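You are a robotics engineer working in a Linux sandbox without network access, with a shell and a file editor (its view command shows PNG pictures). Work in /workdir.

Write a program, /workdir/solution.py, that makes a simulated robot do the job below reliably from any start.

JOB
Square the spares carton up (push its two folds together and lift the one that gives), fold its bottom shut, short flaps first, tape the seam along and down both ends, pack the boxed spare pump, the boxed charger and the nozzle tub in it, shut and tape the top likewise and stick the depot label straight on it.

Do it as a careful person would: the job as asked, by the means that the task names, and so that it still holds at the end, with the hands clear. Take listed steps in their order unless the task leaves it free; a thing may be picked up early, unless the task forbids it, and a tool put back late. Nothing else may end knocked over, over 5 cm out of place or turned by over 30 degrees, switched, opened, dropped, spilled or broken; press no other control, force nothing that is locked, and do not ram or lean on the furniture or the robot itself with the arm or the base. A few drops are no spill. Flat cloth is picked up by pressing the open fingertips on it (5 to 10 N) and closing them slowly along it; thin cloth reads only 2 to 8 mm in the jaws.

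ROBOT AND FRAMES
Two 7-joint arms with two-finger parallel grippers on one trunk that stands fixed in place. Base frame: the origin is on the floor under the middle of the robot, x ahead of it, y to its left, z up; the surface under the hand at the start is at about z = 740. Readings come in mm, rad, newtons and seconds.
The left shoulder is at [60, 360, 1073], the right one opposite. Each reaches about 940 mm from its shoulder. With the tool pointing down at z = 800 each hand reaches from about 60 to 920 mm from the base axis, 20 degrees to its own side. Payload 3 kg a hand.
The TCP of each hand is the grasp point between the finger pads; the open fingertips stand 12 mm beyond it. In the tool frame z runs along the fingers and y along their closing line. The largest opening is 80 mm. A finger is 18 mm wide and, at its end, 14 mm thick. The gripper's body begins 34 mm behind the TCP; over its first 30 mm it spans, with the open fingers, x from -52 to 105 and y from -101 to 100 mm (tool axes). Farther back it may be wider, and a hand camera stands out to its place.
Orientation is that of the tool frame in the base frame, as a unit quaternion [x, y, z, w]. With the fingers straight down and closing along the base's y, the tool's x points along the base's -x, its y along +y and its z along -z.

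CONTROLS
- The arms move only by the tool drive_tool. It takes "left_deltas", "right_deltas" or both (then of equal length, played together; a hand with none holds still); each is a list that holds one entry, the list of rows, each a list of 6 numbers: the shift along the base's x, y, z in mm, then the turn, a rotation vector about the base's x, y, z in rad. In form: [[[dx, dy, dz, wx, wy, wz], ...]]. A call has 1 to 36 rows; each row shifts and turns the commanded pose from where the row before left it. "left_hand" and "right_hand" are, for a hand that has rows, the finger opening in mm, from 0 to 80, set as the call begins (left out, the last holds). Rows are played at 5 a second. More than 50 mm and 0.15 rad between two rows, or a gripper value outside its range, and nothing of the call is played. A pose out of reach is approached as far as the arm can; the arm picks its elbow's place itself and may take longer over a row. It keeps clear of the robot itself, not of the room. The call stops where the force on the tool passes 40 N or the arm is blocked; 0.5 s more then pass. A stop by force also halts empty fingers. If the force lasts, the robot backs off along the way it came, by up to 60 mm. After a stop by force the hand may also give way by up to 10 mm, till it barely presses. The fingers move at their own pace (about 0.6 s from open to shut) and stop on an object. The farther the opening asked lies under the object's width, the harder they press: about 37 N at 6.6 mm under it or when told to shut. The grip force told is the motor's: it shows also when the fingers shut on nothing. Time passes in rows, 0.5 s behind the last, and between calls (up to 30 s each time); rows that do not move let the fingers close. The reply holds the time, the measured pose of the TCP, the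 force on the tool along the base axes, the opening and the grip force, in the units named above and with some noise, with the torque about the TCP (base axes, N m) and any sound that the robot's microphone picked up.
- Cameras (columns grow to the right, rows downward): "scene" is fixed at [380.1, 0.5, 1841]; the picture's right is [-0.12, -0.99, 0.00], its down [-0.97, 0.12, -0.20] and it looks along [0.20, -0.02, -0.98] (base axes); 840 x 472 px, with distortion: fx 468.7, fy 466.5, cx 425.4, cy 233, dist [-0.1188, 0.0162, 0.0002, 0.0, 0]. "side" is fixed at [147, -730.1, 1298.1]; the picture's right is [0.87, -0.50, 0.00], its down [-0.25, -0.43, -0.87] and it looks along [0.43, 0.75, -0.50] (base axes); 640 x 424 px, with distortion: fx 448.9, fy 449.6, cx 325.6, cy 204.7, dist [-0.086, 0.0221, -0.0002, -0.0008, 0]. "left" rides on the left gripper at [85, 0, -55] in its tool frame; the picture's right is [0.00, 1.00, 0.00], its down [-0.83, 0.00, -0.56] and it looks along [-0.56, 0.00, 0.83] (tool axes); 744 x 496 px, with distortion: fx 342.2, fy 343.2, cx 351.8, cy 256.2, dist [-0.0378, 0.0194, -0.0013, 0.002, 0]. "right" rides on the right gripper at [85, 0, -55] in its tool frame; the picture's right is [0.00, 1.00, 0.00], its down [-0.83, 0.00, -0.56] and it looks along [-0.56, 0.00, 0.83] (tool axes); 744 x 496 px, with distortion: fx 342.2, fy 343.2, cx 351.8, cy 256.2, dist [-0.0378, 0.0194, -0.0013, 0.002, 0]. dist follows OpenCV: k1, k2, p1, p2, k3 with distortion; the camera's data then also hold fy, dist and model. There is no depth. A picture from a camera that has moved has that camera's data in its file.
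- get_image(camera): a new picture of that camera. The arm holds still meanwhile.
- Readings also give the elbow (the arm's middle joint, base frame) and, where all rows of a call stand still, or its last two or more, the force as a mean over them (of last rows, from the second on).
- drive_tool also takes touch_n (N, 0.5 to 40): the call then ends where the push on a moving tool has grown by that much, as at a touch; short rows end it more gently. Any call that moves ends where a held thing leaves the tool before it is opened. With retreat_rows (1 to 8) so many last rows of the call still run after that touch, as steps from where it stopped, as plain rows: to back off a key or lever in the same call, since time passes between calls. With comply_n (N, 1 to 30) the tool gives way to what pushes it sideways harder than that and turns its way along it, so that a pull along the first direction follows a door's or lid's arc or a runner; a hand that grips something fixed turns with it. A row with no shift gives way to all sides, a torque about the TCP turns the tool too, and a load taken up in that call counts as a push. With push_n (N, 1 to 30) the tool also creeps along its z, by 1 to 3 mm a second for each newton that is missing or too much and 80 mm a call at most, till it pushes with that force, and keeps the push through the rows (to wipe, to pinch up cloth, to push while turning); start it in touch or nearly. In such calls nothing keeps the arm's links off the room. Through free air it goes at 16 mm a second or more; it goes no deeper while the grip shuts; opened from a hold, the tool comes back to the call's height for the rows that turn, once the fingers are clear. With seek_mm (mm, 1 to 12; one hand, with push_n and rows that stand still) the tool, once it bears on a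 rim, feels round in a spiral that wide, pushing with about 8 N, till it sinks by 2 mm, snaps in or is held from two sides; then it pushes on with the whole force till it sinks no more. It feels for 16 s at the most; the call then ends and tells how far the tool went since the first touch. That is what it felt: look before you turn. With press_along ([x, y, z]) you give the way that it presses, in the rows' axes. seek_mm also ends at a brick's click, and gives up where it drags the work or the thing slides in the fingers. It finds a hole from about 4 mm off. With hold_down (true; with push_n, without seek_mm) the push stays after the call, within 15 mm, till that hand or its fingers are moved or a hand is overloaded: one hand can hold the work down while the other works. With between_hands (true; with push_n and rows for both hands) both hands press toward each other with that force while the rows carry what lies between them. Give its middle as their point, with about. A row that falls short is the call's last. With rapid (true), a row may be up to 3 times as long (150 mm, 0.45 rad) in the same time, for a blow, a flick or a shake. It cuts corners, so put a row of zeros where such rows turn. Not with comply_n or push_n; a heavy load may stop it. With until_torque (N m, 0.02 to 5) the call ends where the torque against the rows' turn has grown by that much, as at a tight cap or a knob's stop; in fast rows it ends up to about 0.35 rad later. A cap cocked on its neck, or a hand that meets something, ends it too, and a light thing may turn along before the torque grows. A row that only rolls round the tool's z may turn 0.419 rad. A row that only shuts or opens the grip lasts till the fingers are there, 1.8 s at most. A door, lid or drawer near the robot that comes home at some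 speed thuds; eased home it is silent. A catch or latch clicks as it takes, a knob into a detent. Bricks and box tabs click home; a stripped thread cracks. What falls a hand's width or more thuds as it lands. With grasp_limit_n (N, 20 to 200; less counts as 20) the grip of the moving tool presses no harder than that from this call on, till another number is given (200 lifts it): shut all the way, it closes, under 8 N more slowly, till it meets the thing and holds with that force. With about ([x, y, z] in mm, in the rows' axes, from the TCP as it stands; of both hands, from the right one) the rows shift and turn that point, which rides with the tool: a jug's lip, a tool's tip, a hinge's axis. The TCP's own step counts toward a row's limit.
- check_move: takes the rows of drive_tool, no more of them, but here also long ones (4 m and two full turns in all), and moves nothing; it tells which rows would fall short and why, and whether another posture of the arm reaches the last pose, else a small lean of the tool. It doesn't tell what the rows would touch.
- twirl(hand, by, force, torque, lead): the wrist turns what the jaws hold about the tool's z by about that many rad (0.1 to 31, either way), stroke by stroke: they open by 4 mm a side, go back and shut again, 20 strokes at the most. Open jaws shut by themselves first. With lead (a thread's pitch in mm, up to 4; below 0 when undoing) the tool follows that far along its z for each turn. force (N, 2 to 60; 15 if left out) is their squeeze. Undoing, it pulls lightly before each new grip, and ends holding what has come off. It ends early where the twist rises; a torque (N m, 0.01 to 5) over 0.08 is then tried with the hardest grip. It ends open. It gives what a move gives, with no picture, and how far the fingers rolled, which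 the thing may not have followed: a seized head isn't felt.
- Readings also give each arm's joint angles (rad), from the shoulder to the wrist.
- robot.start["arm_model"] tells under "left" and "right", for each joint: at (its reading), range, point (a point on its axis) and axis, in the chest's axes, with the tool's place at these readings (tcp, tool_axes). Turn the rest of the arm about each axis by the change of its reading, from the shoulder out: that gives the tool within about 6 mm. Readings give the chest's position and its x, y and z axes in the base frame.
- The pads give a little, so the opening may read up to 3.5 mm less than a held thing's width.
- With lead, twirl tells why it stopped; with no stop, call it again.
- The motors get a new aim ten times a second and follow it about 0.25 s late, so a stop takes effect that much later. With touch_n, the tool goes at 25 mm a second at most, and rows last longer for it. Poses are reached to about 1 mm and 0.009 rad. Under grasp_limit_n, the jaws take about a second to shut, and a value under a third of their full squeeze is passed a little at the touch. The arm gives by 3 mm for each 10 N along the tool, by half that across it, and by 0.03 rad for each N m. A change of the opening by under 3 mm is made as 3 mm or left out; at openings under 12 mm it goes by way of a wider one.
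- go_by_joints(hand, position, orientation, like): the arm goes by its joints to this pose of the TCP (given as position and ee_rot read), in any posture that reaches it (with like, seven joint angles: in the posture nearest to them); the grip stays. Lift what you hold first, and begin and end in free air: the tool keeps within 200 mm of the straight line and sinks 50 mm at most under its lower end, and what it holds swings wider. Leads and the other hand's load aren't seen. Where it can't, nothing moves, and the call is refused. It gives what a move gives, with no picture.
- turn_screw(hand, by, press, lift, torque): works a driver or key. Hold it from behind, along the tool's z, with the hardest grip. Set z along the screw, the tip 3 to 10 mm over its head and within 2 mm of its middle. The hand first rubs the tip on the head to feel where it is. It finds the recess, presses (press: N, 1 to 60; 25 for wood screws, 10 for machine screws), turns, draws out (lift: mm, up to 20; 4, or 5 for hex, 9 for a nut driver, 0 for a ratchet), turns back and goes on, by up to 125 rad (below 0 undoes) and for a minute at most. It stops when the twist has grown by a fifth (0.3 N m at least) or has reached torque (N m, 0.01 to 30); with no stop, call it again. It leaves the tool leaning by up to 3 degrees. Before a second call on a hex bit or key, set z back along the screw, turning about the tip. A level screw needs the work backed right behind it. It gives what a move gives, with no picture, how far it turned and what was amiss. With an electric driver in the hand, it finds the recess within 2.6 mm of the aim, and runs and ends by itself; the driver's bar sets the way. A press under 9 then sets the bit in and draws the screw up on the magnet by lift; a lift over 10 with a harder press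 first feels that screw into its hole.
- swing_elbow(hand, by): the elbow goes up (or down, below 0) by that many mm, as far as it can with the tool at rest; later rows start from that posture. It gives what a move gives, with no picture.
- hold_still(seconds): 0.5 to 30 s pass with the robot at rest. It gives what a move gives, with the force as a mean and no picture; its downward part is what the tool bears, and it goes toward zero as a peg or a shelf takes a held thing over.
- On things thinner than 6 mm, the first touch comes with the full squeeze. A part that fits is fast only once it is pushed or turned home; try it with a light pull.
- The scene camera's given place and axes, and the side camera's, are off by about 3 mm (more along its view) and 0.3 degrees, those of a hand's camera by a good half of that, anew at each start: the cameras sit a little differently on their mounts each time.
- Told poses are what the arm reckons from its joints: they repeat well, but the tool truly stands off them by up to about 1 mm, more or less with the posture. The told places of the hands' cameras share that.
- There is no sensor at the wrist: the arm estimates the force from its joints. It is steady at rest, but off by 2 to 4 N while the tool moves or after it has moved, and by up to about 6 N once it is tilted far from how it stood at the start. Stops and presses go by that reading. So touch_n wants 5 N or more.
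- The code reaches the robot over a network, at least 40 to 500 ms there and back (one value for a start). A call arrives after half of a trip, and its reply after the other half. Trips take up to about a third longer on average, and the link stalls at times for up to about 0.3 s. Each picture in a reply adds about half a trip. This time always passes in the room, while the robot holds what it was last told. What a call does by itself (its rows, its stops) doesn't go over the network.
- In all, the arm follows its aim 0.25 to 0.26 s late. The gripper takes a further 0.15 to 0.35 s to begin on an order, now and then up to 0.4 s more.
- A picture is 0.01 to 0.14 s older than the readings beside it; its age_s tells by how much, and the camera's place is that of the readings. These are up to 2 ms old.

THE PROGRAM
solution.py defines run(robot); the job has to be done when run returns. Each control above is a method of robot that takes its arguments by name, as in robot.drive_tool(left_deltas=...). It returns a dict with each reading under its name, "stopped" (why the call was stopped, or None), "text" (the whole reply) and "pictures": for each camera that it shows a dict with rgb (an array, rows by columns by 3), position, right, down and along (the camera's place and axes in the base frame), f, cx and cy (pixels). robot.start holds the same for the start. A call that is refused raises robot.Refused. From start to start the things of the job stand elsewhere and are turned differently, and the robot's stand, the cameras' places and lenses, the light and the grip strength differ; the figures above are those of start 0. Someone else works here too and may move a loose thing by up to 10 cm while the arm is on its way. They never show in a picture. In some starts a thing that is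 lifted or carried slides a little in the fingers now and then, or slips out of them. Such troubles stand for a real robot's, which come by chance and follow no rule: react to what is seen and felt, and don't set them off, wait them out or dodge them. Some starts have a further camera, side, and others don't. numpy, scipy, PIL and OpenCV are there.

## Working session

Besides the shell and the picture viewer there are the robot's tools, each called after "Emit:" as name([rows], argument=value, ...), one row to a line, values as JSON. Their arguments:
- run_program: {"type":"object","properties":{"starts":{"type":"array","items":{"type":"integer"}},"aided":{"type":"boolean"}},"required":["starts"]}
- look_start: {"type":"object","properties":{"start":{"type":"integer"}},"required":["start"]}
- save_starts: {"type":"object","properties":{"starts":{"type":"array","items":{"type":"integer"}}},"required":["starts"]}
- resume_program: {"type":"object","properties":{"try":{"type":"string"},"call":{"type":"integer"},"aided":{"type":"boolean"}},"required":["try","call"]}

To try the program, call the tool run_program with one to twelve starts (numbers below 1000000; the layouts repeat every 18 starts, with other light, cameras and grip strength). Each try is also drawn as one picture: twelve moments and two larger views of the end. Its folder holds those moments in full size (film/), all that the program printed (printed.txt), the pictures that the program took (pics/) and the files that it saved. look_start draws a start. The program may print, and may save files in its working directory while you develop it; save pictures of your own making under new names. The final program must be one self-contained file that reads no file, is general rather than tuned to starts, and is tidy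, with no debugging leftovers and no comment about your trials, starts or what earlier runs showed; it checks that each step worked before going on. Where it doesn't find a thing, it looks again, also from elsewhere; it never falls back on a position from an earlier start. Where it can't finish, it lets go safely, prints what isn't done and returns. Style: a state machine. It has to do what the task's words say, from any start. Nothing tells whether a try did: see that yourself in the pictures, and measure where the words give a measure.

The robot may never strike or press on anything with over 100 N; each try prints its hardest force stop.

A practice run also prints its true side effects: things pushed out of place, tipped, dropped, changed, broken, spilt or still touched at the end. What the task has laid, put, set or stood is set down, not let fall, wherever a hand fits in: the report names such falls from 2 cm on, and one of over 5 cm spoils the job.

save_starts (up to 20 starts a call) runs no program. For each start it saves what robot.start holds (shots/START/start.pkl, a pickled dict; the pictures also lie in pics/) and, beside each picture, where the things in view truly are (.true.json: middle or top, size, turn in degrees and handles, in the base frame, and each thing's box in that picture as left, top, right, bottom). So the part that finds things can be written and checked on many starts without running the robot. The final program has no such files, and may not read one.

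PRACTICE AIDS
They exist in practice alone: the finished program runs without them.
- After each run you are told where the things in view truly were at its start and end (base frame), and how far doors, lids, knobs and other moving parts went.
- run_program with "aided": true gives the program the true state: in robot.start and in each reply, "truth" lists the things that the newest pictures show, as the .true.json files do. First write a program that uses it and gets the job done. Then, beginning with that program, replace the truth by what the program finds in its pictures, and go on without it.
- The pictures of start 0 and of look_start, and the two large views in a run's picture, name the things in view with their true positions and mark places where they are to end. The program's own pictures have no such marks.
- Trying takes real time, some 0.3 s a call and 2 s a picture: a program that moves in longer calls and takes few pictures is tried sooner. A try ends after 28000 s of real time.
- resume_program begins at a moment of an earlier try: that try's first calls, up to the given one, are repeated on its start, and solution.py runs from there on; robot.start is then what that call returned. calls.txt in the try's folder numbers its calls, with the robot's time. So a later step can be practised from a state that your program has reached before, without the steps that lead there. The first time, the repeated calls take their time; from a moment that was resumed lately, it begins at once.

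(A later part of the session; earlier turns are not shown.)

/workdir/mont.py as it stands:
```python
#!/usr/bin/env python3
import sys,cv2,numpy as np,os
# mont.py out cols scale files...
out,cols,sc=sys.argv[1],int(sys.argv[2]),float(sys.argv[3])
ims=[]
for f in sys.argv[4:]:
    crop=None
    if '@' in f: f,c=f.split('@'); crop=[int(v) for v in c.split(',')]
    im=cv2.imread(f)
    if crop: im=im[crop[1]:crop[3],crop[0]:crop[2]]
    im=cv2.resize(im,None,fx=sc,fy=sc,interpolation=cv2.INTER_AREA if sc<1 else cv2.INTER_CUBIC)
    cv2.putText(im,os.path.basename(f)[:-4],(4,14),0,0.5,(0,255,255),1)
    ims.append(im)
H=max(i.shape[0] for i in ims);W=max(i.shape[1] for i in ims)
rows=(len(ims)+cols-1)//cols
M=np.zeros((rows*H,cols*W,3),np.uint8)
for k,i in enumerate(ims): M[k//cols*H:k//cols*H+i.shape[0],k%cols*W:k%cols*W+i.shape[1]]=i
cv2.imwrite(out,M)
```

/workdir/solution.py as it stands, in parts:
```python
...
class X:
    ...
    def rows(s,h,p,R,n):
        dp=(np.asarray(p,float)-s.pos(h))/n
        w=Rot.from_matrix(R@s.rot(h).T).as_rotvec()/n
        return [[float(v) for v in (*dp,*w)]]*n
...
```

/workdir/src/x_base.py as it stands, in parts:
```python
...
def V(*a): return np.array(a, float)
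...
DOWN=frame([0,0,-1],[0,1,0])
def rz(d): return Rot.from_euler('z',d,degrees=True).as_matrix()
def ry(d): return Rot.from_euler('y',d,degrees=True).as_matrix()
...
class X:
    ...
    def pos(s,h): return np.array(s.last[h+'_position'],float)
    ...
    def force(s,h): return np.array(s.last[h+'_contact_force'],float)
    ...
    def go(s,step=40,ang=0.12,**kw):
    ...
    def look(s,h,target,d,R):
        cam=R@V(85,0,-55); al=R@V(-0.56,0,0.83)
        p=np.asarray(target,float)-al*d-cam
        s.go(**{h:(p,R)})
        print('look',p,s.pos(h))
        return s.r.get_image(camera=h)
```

View /workdir/tmp/a.png

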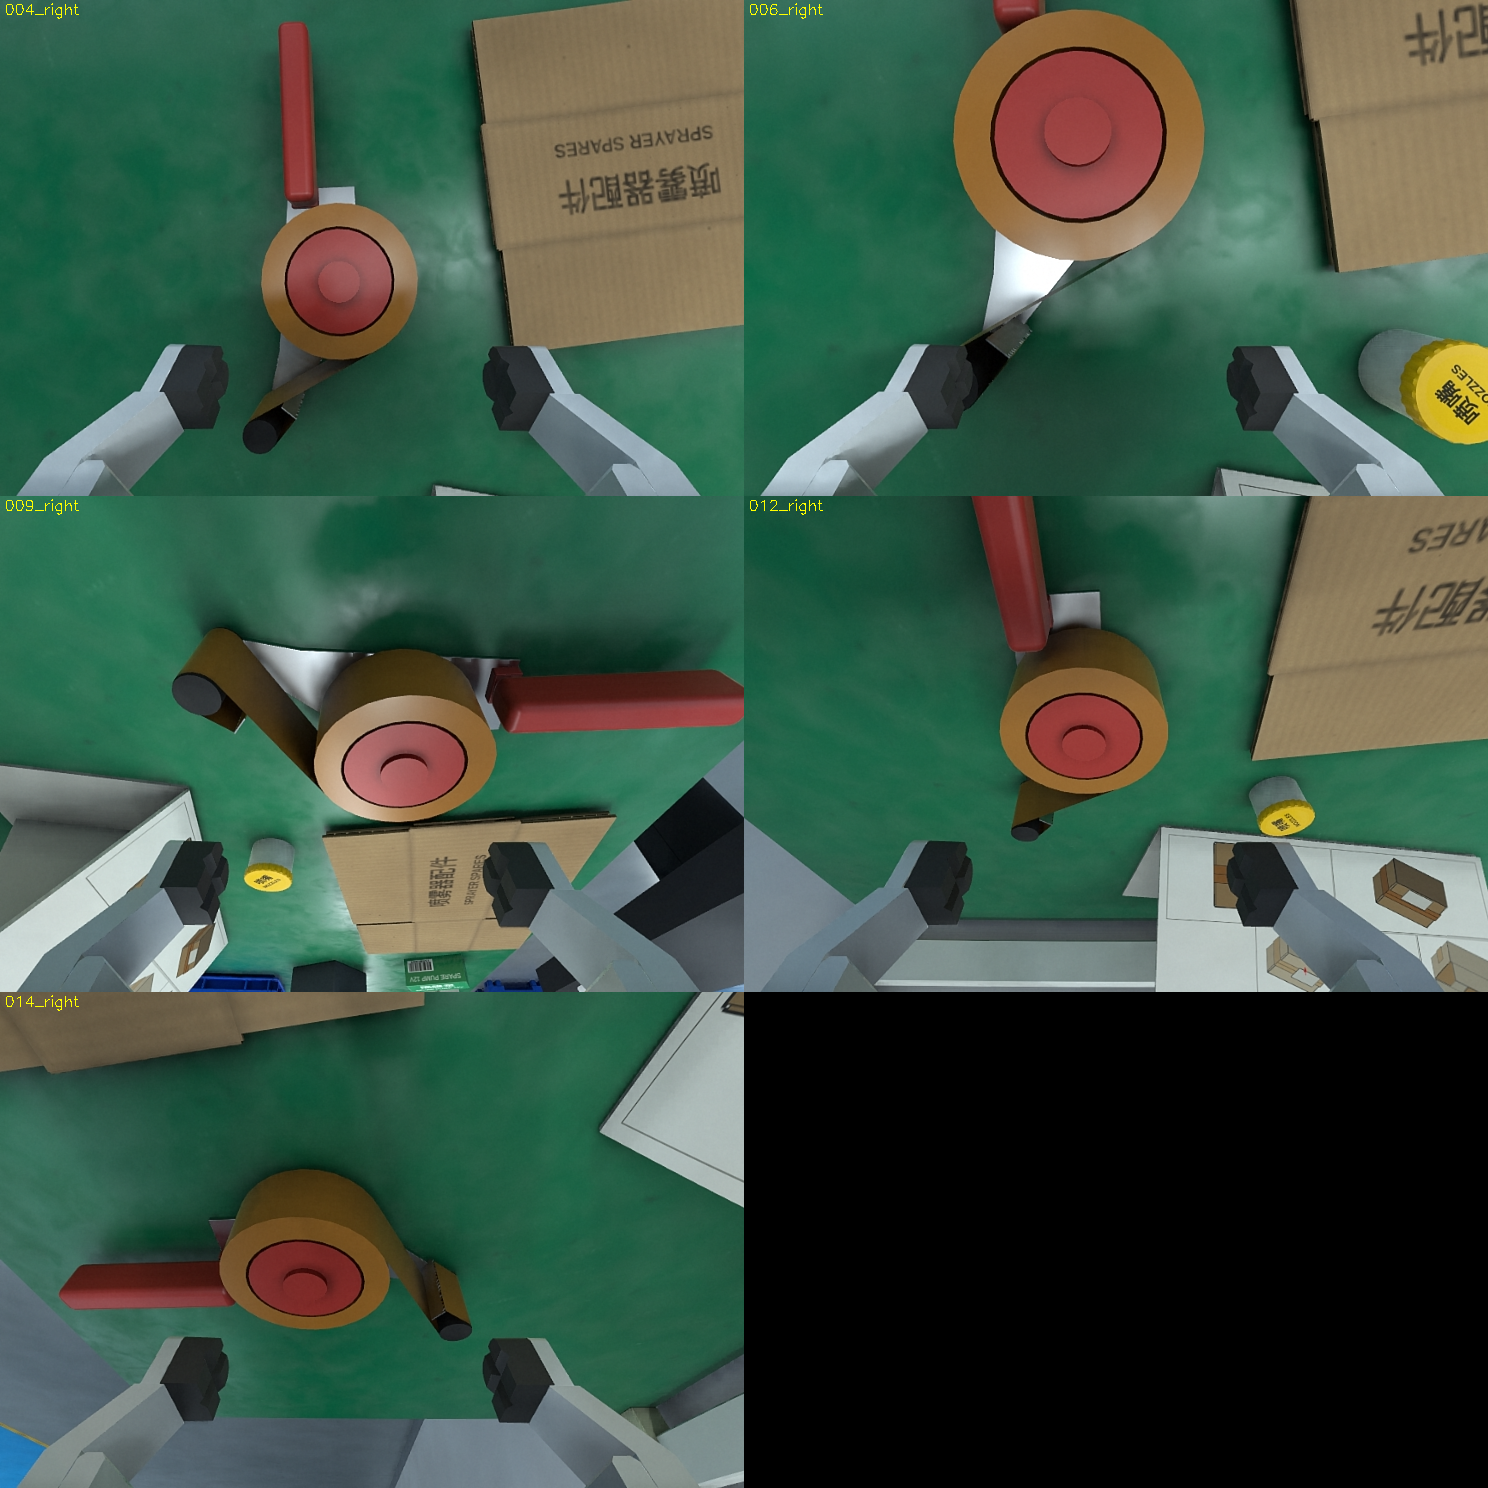

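View /workdir/tmp/b.png

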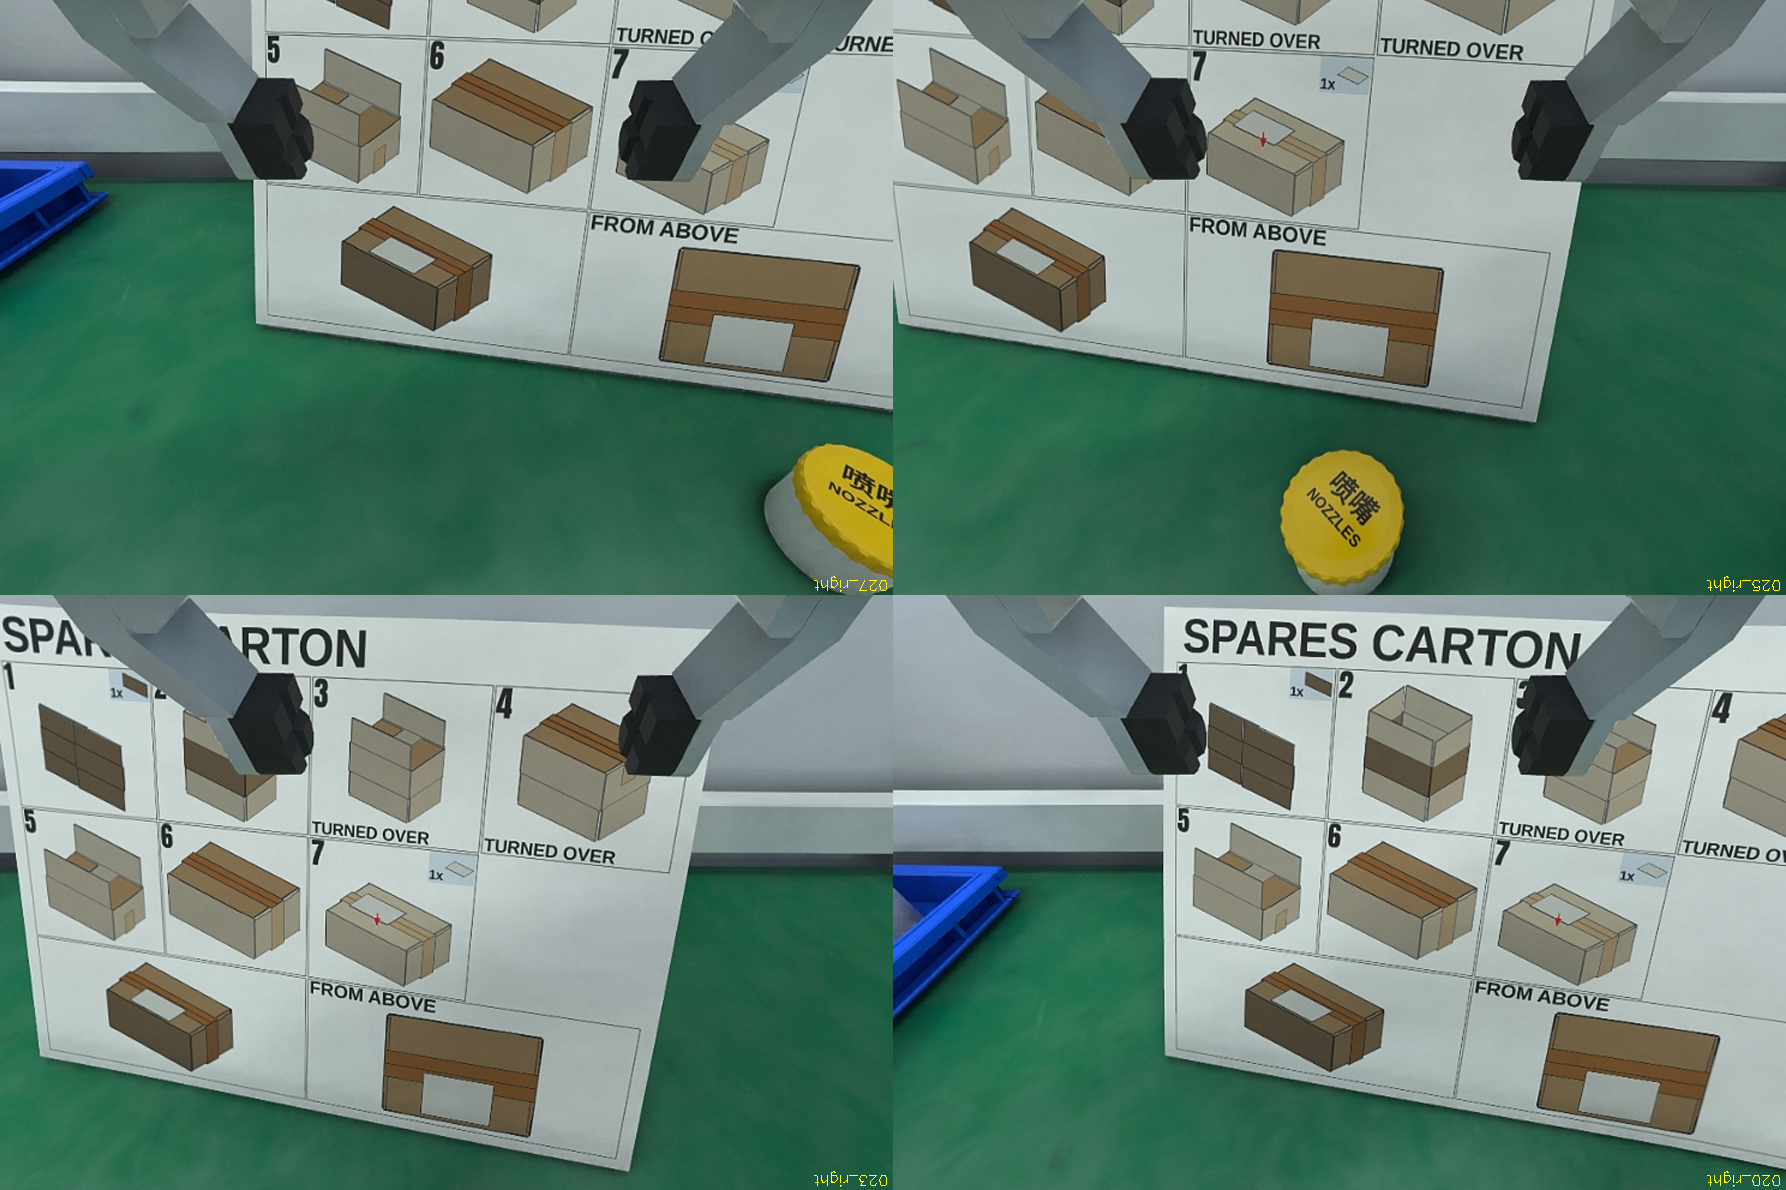

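View /workdir/tmp/c.png

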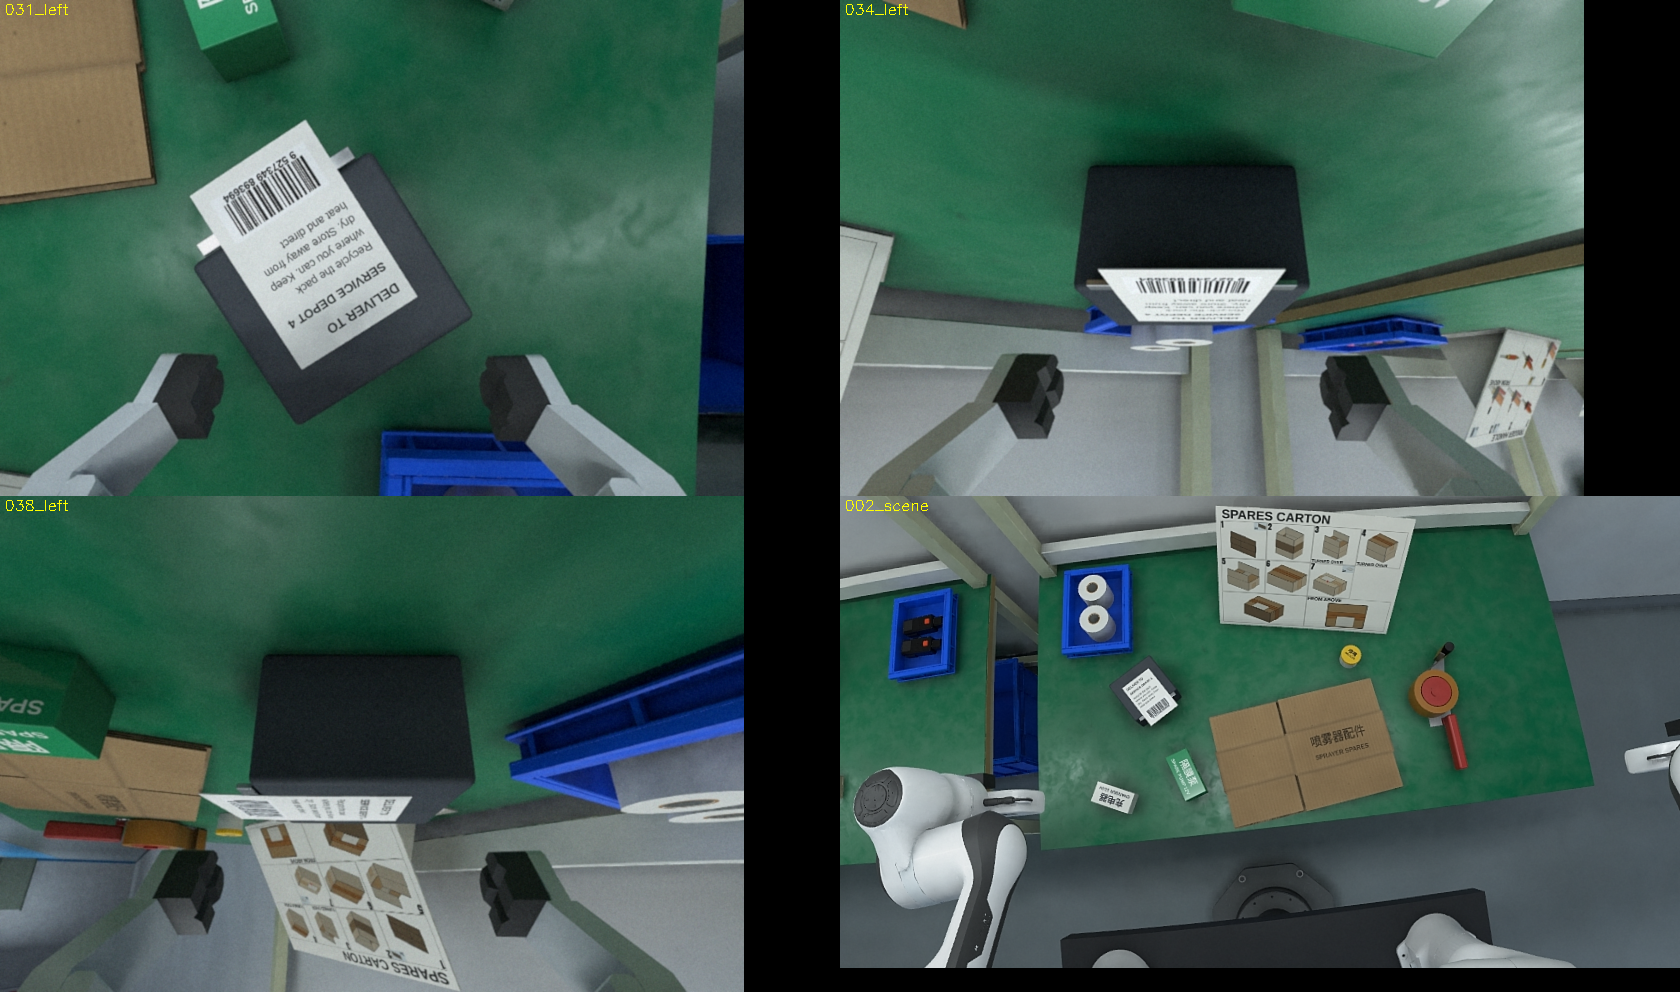

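```bash
cd /workdir; cat src/x_base.py - > solution.py <<'EOF'
def run(robot):
    x=X(robot)
    x.go(left=(V(550,100,1000),DOWN))
    R=rz(90)@ry(-56)@DOWN
    x.look('right',V(550,100,1070),330,R)
    print(x.last['text'])
    x.go(left=(V(550,100,1000),rz(90)@DOWN))
    robot.get_image(camera='right'); print(x.pos('left'),x.last['left_ee_rot'])
    x.go(left=(V(550,100,1000),rz(-90)@DOWN),left_hand=0)
    robot.get_image(camera='right'); print(x.pos('left'),x.last['left_ee_rot'])
    x.go(left=(V(550,-80,1050),rz(90)@DOWN),left_hand=20)
    robot.get_image(camera='right'); print(x.pos('left'),x.last['left_ee_rot'])
    x.go(left=(V(550,-40,1050),rz(90)@DOWN),left_hand=20)
    x.go(left=(V(550,-30,1050),rz(0)@DOWN),left_hand=80)
    robot.get_image(camera='right'); print(x.pos('left'),x.last['left_ee_rot'])
    x.go(left=(V(480,130,900),DOWN),right=(V(500,-400,1050),DOWN),left_hand=0)
    x.go(left=(V(480,130,770),DOWN))
    def st(t): print(t,x.last['time'],x.pos('left'),x.force('left'),x.last['stopped'])
    for k in range(3):
        x.last=robot.drive_tool(left_deltas=[[[0]*6]]); st('zero')
    for k in range(12):
        x.last=robot.drive_tool(left_deltas=[[[0,0,-2,0,0,0]]]); st('down')
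    for k in range(3):
        x.last=robot.drive_tool(left_deltas=[[[0]*6]]); st('zero')
    x.last=robot.drive_tool(right_deltas=[[[1,0,0,0,0,0]]]); st('other')
    x.last=robot.drive_tool(left_deltas=[[[0,0,20,0,0,0]]]); st('up')
    x.last=robot.drive_tool(left_deltas=[[[0,0,-4,0,0,0]]*10],touch_n=5); st('touch'); print(x.last['text'])
    for k in range(2):
        x.last=robot.drive_tool(left_deltas=[[[0]*6]]); st('zero')
    x.last=robot.drive_tool(left_deltas=[[[0]*6]*5],push_n=10,hold_down=True); st('push')
    x.last=robot.drive_tool(right_deltas=[[[1,0,0,0,0,0]]]); st('other')
    x.last=robot.drive_tool(left_deltas=[[[4,0,0,0,0,0]]*5],push_n=10); st('slide')
    x.last=robot.drive_tool(left_deltas=[[[0,0,20,0,0,0]]]); st('up')
EOF
```

```text
(no output)
```

Emit:
run_program(starts=[16], aided=true)

```text
start 16: the program ran to its end; ended at 63 s after 41 calls; force stops 2, the hardest at 49 N; side effects: none; picture: runs/004_start16/film.png
truly, at the start (base frame, mm): spares carton middle [610.0, -107.0, 742.0], turned -84.0 degrees; boxed spare pump middle [620.0, 175.0, 763.0], turned -1.0 degrees; spares carton inside top [566.0, -111.0, 828.0], turned -84.0 degrees; boxed charger middle [563.0, 286.0, 759.0], turned -125.0 degrees; nozzle tub middle [803.0, -146.0, 759.0], turned 87.0 degrees; depot label middle [767.0, 147.0, 815.0], turned -79.0 degrees; spares carton front bottom flap middle [517.0, -116.0, 742.0], turned to 0.0 degrees (shut 90.0, open 0.0); spares carton left bottom flap middle [517.0, -81.0, 749.0], turned to 0.0 degrees (shut 90.0, open 0.0); spares carton back bottom flap middle [533.0, -285.0, 752.0], turned to 0.0 degrees (shut 90.0, open 0.0); spares carton left wall middle [606.0, -72.0, 749.0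], turned to 2.0 degrees (shut 90.0, open 0.0); spares carton back wall middle [627.0, -276.0, 752.0], turned to 178.0 degrees (shut 90.0, open 0.0); spares carton right bottom flap middle [541.0, -319.0, 745.0], turned to -0.0 degrees (shut 90.0, open 0.0); spares carton right wall middle [630.0, -311.0, 745.0], turned to 2.0 degrees (shut 90.0, open 0.0); label feeder middle [793.0, 152.0, 777.0], turned -79.0 degrees; spares carton left top flap middle [696.0, -63.0, 749.0], turned to 0.0 degrees (shut 90.0, open 0.0); spares carton front top flap middle [703.0, -97.0, 742.0], turned to 0.0 degrees (shut 90.0, open 0.0)
truly, at the end (base frame, mm): spares carton middle [610.0, -107.0, 742.0], turned -84.0 degrees; boxed spare pump middle [620.0, 175.0, 763.0], turned -1.0 degrees; spares carton inside top [566.0, -111.0, 828.0], turned -84.0 degrees; boxed charger middle [563.0, 286.0, 759.0], turned -125.0 degrees; nozzle tub middle [803.0, -146.0, 759.0], turned 87.0 degrees; depot label middle [767.0, 147.0, 815.0], turned -79.0 degrees; spares carton left bottom flap middle [517.0, -81.0, 749.0], turned to 0.0 degrees (shut 90.0, open 0.0); spares carton left wall middle [606.0, -72.0, 749.0], turned to 2.0 degrees (shut 90.0, open 0.0); spares carton front bottom flap middle [517.0, -116.0, 742.0], turned to 0.0 degrees (shut 90.0, open 0.0); spares carton left top flap middle [696.0, -63.0, 749.0], turned to 0.0 degrees (shut 90.0, open 0.0); label feeder middle [793.0, 152.0, 777.0], turned -79.0 degrees; spares carton front top flap middle [703.0, -97.0, 742.0], turned to 0.0 degrees (shut 90.0, open 0.0); spares carton right bottom flap middle [541.0, -319.0, 745.0], turned to -0.0 degrees (shut 90.0, open 0.0); spares carton back bottom flap middle [533.0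, -285.0, 752.0], turned to 0.0 degrees (shut 90.0, open 0.0); spares carton right wall middle [630.0, -311.0, 745.0], turned to 2.0 degrees (shut 90.0, open 0.0); spares carton back wall middle [627.0, -276.0, 752.0], turned to 178.0 degrees (shut 90.0, open 0.0)
truly, parts that move: spares carton front bottom flap turns from 90 (shut) to 0 (open) degrees: 0 at the start, 0 to 0 on the way, 0 at the end; spares carton left bottom flap turns from 90 (shut) to 0 (open) degrees: 0 at the start, 0 to 0 on the way, 0 at the end; spares carton back bottom flap turns from 90 (shut) to 0 (open) degrees: 0 at the start, 0 to 0 on the way, 0 at the end; spares carton left wall turns from 90 (shut) to 0 (open) degrees: 2 at the start, 2 to 2 on the way, 2 at the end; spares carton back wall turns from 90 (shut) to 0 (open) degrees: 178 at the start, 178 to 178 on the way, 178 at the end; spares carton right bottom flap turns from 90 (shut) to 0 (open) degrees: -0 at the start, -0 to -0 on the way, -0 at the end; spares carton right wall turns from 90 (shut) to 0 (open) degrees: 2 at the start, 2 to 2 on the way, 2 at the end; spares carton left top flap turns from 90 (shut) to 0 (open) degrees: 0 at the start, 0 to 0 on the way, 0 at the end
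 None
down 35.3 [480.5 130.  765.9] [ 0.4 -1.4 -0.8] None
down 36.4 [480.6 130.1 764.1] [ 0.2 -1.1 -0.9] None
down 37.5 [480.6 130.1 762.1] [ 0.  -0.6 -0.7] None
down 38.7 [480.5 130.2 760.2] [-0.6 -1.   0.2] None
down 39.8 [480.4 130.1 758.2] [-0.5 -1.1  0. ] None
down 40.9 [480.3 130.1 755.9] [ 0.  -1.  -0.3] None
down 42.0 [480.5 130.2 753.9] [ 0.  -0.5 -0.6] None
down 43.1 [480.5 130.1 752.4] [-0.2 -0.4  1. ] None
down 44.3 [480.5 130.1 752.4] [-1.2 -0.3  5.2] None
down 45.4 [480.4 130.1 752.3] [-1.9 -0.1 10.9] None
down 46.6 [480.4 130.1 752.3] [-3.7  0.2 15.5] None
zero 47.7 [480.4 130.1 752.3] [-3.6  0.2 15.5] None
zero 49.0 [480.4 130.1 752.3] [-3.6  0.1 15.5] None
zero 50.1 [480.4 130.1 752.3] [-3.6  0.2 15.4] None
other 51.3 [480.4 130.1 752.3] [-4.1  0.2 15.7] None
up 52.5 [480.3 130.  765.8] [ 0.4 -0.4 -1.8] None
touch 54.5 [480.  130.  752.3] [ 0.1 -0.1  0.1] stopped in row 5 (left hand): the force on the tool changed by as much as was asked; the commanded pose now lies on the row's line, as far along as the tool got
time: 54.5
left_position: [480.0, 130.0, 752.3]
left_ee_rot: [0.0, 1.0, -0.001, -0.001]
left_contact_force: [0.1, -0.1, 0.1]
left_ft_torque: [-0.12, 0.16, 0.08]
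left_gripper_width: 0.0
left_grip_force: 15.4
left_joint angles: [1.892, 1.431, -1.255, 2.29, 1.676, 1.246, -0.393]
left_elbow: [34.0, 35.0, 1091.1]
right_position: [500.9, -400.7, 1049.7]
right_ee_rot: [-0.001, 1.0, 0.003, 0.001]
right_contact_force: [-0.3, 0.7, 0.1]
right_ft_torque: [-0.15, 0.1, -0.11]
right_gripper_width: 80.0
right_grip_force: 0.2
right_joint angles: [-0.037, -0.29, -0.054, 2.445, -0.012, 0.986, -0.084]
right_elbow: [47.9, -364.1, 1399.0]
left joints allow a turn about the tool's z of: [3.142, -2.443]
chest position: [-0.0, 0.2, 1072.9]
chest axes: [[1.0, 0.0, 0.0], [0.0, 1.0, 0.0], [0.0, 0.0, 1.0]]
stops so far: 1, the hardest at 49 N
stopped in row 5 (left hand): the force on the tool changed by as much as was asked; the commanded pose now lies on the row's line, as far along as the tool got
zero 55.6 [480.1 129.9 752.3] [ 0.3 -0.4 -0.1] None
zero 56.8 [480.1 129.9 752.3] [ 0.3 -0.4 -0.2] None
push 58.7 [480.1 129.8 752.2] [-2.3 -0.2  9.8] None
other 59.8 [480.1 129.8 752.2] [-2.6 -0.3  9.9] None
slide 61.6 [491.4 130.1 752.4] [-1.6  0.5  1.7] stopped in row 5 (left hand): the force on the tool passed its limit at 40 N (the readings are from after the stop); the commanded pose is now the measured one
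up 62.8 [491.3 129.6 771.8] [ 0.8  0.1 -2. ] None
```

```bash
cd /workdir; head -40 runs/004_start16/printed.txt; cat runs/004_start16/calls.txt | head -16; P=runs/004_start16/pics; ./mont.py tmp/a.png 2 1 $(ls $P/*right.png | tail -5)
```

```text
look [ 550.  -137.3 1109.7] [ 550.4 -137.  1108.6]
time: 5.5
left_position: [549.6, 100.0, 1000.2]
left_ee_rot: [0.001, 1.0, 0.0, 0.0]
left_contact_force: [0.2, 0.0, -1.9]
left_ft_torque: [0.1, 0.12, 0.08]
left_gripper_width: 80.0
left_grip_force: 0.0
left_joint angles: [0.293, 0.101, 0.197, 2.136, -0.026, 0.906, 0.504]
left_elbow: [162.9, 312.0, 1378.9]
right_position: [550.4, -137.0, 1108.6]
right_ee_rot: [0.626, -0.622, -0.333, -0.332]
right_contact_force: [-2.4, 2.5, -2.3]
right_ft_torque: [-0.27, -0.08, -0.47]
right_gripper_width: 80.0
right_grip_force: 0.0
right_joint angles: [0.602, -0.112, -0.415, 2.253, 1.091, 1.098, -1.984]
right_elbow: [111.7, -365.0, 1395.0]
right joints allow a turn about the tool's z of: [4.014, -1.571]
chest position: [-0.1, 0.2, 1072.9]
chest axes: [[1.0, 0.0, 0.0001], [0.0, 1.0, 0.0], [-0.0001, 0.0, 1.0]]
[ 549.9  100.2 1000. ] [0.71, -0.705, -0.001, -0.001]
[ 550.    99.8 1000.3] [0.932, -0.363, 0.001, -0.002]
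[ 551.   -75.9 1047.7] [0.709, -0.705, -0.004, 0.002]
STOP stopped in row 7 (right hand): the force on the tool passed its limit at 49 N (the readings are from after the stop) (hand on the other arm); the commanded pose is now the measured one
[ 555.5  -38.9 1050.9] [-0.513, 0.858, 0.03, -0.011]
zero 30.7 [480.6 130.  770.2] [ 0.2 -1.2 -0.4] None
zero 31.8 [480.6 130.  770.2] [ 0.1 -1.2 -0.3] None
zero 32.9 [480.6 130.  770.2] [ 0.2 -1.1 -0.3] None
down 34.1 [480.4 130.  767.9] [ 0.1 -0.9 -0.7] None
down 35.3 [480.5 130.  765.9] [ 0.4 -1.4 -0.8] None
down 36.4 [480.6 130.1 764.1] [ 0.2 -1.1 -0.9] None
down 37.5 [480.6 130.1 762.1] [ 0.  -0.6 -0.7] None
down 38.7 [480.5 130.2 760.2] [-0.6 -1.   0.2] None
down 39.8 [480.4 130.1 758.2] [-0.5 -1.1  0. ] None
down 40.9 [480.3 130.1 755.9] [ 0.  -1.  -0.3] None
down 42.0 [480.5 130.2 753.9] [ 0.  -0.5 -0.6] None
down 43.1 [480.5 130.1 752.4] [-0.2 -0.4  1. ] None
down 44.3 [480.5 130.1 752.4] [-1.2 -0.3  5.2] None
down 45.4 [480.4 130.1 752.3] [-1.9 -0.1 10.9] None
1 1.6 s drive_tool
2 5.5 s drive_tool
3 6.0 s get_image
4 9.9 s drive_tool
5 10.3 s get_image
6 15.9 s drive_tool
7 16.3 s get_image
8 18.8 s drive_tool
9 19.2 s get_image
10 20.7 s drive_tool
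11 22.9 s drive_tool
12 23.3 s get_image
13 27.7 s drive_tool
14 29.6 s drive_tool
15 30.7 s drive_tool
16 31.8 s drive_tool
```

View /workdir/tmp/a.png

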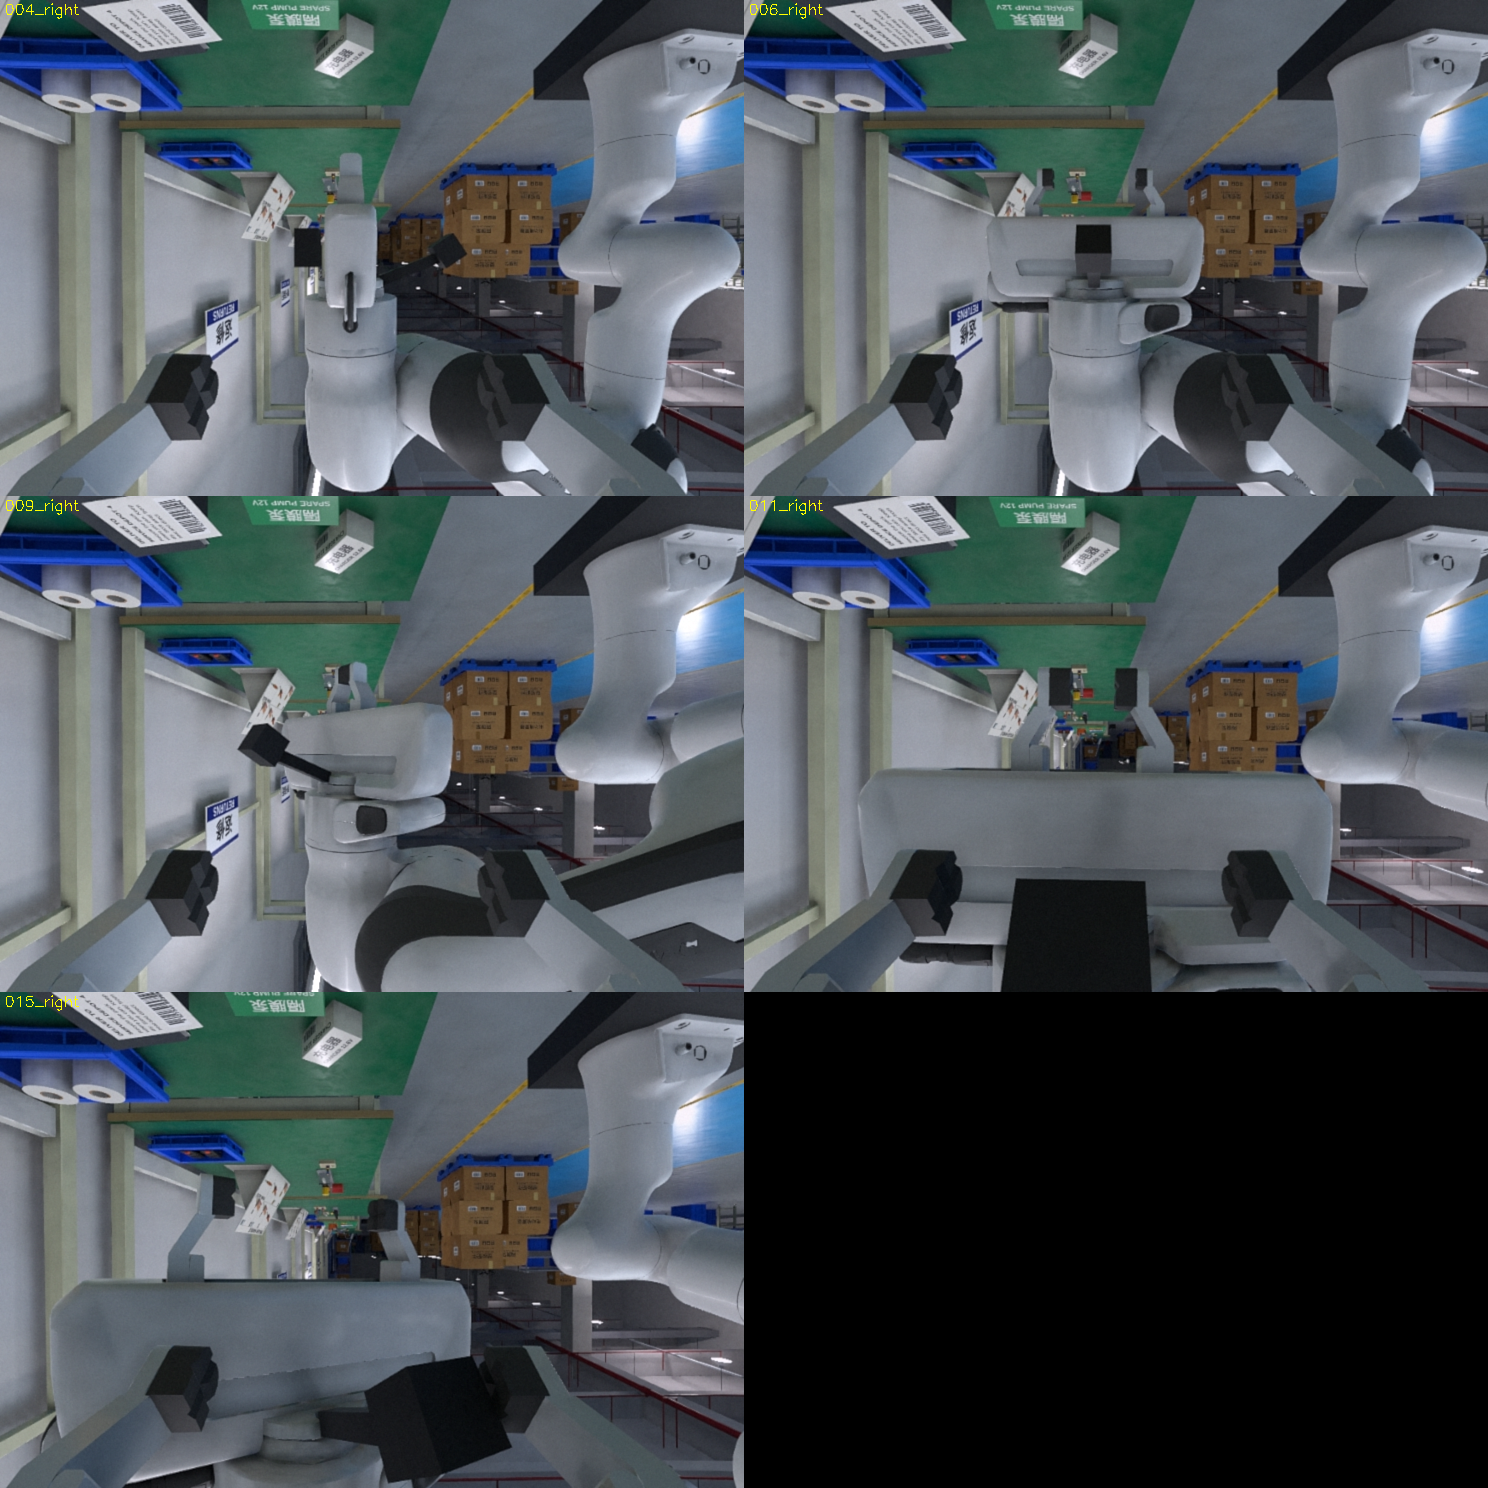

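```bash
cd /workdir; cat > src/x_base.py <<'EOF'
import numpy as np, cv2, json, time
from scipy.spatial.transform import Rotation as Rot, Slerp
np.set_printoptions(precision=1, suppress=True, linewidth=200)
def V(*a): return np.array(a, float)
def unit(v): v=np.asarray(v,float); return v/np.linalg.norm(v)
def frame(z, y):
    z=unit(z); y=np.asarray(y,float); y=unit(y-z*(y@z)); return np.column_stack([np.cross(y,z),y,z])
def framex(z, x):
    z=unit(z); x=np.asarray(x,float); x=unit(x-z*(x@z)); return np.column_stack([x,np.cross(z,x),z])
DOWN=frame([0,0,-1],[0,1,0]); UP=V(0,0,1)
def rz(d): return Rot.from_euler('z',d,degrees=True).as_matrix()
def ry(d): return Rot.from_euler('y',d,degrees=True).as_matrix()
def rx(d): return Rot.from_euler('x',d,degrees=True).as_matrix()
def rot(a,d): return Rot.from_rotvec(unit(a)*np.radians(d)).as_matrix()
def cs(d): return np.cos(np.radians(d))
def sn(d): return np.sin(np.radians(d))
H=('left','right')
class X:
    def __init__(s, robot):
        s.r=robot; s.last=robot.start; s.T={}; s.n=0
        if 'left_position' not in s.last: s.last=robot.hold_still(seconds=0.5); s.n+=1
        s.cmd={h:(s.pos(h),s.rot(h)) for h in H}
        s.upd(robot.start)
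    def upd(s,r):
        s.fresh=set()
        for t in r.get('truth',[]): s.T[t['name']]=t; s.fresh.add(t['name'])
    def pos(s,h): return np.array(s.last[h+'_position'],float)
    def rot(s,h): return Rot.from_quat(s.last[h+'_ee_rot']).as_matrix()
    def force(s,h): return np.array(s.last[h+'_contact_force'],float)
    def go(s,step=40,ang=0.12,**kw):
        tg={h:kw.pop(h) for h in H if h in kw}
        tg={h:(v if isinstance(v,list) else [v]) for h,v in tg.items()}
        m=max(len(v) for v in tg.values())
        cur={h:s.cmd[h] for h in tg}; rows={h:[] for h in tg}; poses={h:[] for h in tg}
        for k in range(m):
            d={}
            for h,v in tg.items():
                p,R=v[min(k,len(v)-1)]
                p=cur[h][0] if p is None else np.asarray(p,float); R=cur[h][1] if R is None else R
                d[h]=(p-cur[h][0],Rot.from_matrix(R@cur[h][1].T).as_rotvec())
            n=max(1,*[int(np.ceil(max(np.linalg.norm(a)/step,np.linalg.norm(b)/ang)-1e-6)) for a,b in d.values()])
            for h,(a,b) in d.items():
                for i in range(n):
                    rows[h].append([float(v) for v in (*(a/n),*(b/n))])
                    cur[h]=(cur[h][0]+a/n,Rot.from_rotvec(b/n).as_matrix()@cur[h][1]); poses[h].append(cur[h])
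        N=len(next(iter(rows.values())))
        for i in range(0,N,36):
            s.last=s.r.drive_tool(**{h+'_deltas':[rows[h][i:i+36]] for h in tg},**kw); s.n+=1
            for h in tg: s.cmd[h]=poses[h][min(i+35,N-1)]
            if s.last['stopped']:
                print('  STOP',s.n,s.last['stopped'][:150])
                for h in tg: s.cmd[h]=(s.pos(h),s.rot(h))
                return False
            if 'push_n' in kw or 'comply_n' in kw:
                for h in tg: s.cmd[h]=(s.pos(h),s.rot(h))
        for h in tg:
            e=np.linalg.norm(s.pos(h)-s.cmd[h][0]); a=Rot.from_matrix(s.rot(h)@s.cmd[h][1].T).magnitude()
            if e>5 or a>0.05: print('  OFF',s.n,h,round(e,1),round(a,2),s.last[h+'_joint angles'])
        return True
    def by(s,**kw):
        for h in H:
            if h in kw: kw[h]=(s.cmd[h][0]+np.asarray(kw[h],float),None)
        return s.go(**kw)
    def grip(s,h,w,**kw):
        return s.go(**{h:(None,None),h+'_hand':w},**kw)
    def pic(s,*cams):
        out=set()
        for c in cams:
            try: r=s.r.get_image(camera=c)
            except s.r.Refused: continue
            s.n+=1; s.upd(r); out|=s.fresh
        s.fresh=out
    def st(s,t):
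        print(f'[{s.n}]',t,'L',s.pos('left'),s.force('left'),s.last['left_gripper_width'],'R',s.pos('right'),s.force('right'),s.last['right_gripper_width'])
    def ang(s):
        print('     ',' '.join(''.join(w[0] for w in n.split()[2:])+'=%d'%t['now'] for n,t in sorted(s.T.items()) if 'now' in t and n in s.fresh),
          [(s.T[n].get('centre',s.T[n].get('top')),s.T[n]['yaw'],s.T[n].get('tilt')) for n in ('spares carton','spares carton inside') if n in s.fresh])
    def look(s,h,target,d,R):
        cam=R@V(85,0,-55); al=R@V(-0.56,0,0.83)
        s.go(**{h:(np.asarray(target,float)-al*d-cam,R)})
        s.pic(h)
EOF
cat src/x_base.py - > solution.py <<'EOF'
def run(robot):
    x=X(robot)
    c=x.T['spares carton']; O=V(*c['centre'][:2],740)
    u=unit((V(*x.T['spares carton back wall']['pivot'])-O)*V(1,1,0)); w=np.cross(UP,u)
    P=lambda a,b,z:O+u*a+w*b+UP*z
    RL=framex(-UP*cs(20)+u*sn(20),-u); RR=framex(-UP,u)
    x.go(left=(P(-140,0,150),RL),right=(P(315,0,150),RR),left_hand=40,right_hand=40)
    x.go(left=(P(-140,0,60),framex(-UP,-u)),right=(P(315,0,60),RR))
    x.go(left=(P(-140,0,13.5),None),right=(P(315,0,16),RR),step=15)
    x.st('down')
    x.go(left=(P(-131,0,13.5),None),right=(P(304,0,16),RR),step=5)
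    for k in range(8):
        x.by(right=-u*1.5); x.st('push')
        if x.force('right')@u>7: break
    u0=(x.cmd['right'][0]-O)@u
    def arc(t): return P(u0-170*(cs(2)-cs(t)),0,16+170*(sn(t)-sn(2)))
    for t in (5,10,20,30,40,50):
        x.go(right=(arc(t),RR),step=6); x.st(t)
        if t in(10,30,50): x.pic('side'); x.ang()
    x.by(right=u*40,step=4); x.st('back'); x.pic('side'); x.ang()
    x.by(right=u*40,step=4); x.st('back'); x.pic('side'); x.ang()
    r=robot.hold_still(seconds=10); x.upd(r); x.ang(); x.pic('side'); x.ang()
EOF
python3 - <<'EOF'
import os
for gl in ('osmesa','egl'):
    r=os.popen(f'MUJOCO_GL={gl} python3 -c "import mujoco;print(mujoco.__version__);m=mujoco.MjModel.from_xml_string(\'<mujoco/>\');mujoco.Renderer(m);print(\'ok\')" 2>&1 | tail -2').read(); print(gl,r)
EOF
```

```text
osmesa                                         ^^^^^^^^^^^^^^^^
AttributeError: 'NoneType' object has no attribute 'glGetError'

egl                          ^^^^^^^^^^^^^^^^^^^^^^^^^^^^^^
AttributeError: 'NoneType' object has no attribute 'eglQueryString'
```

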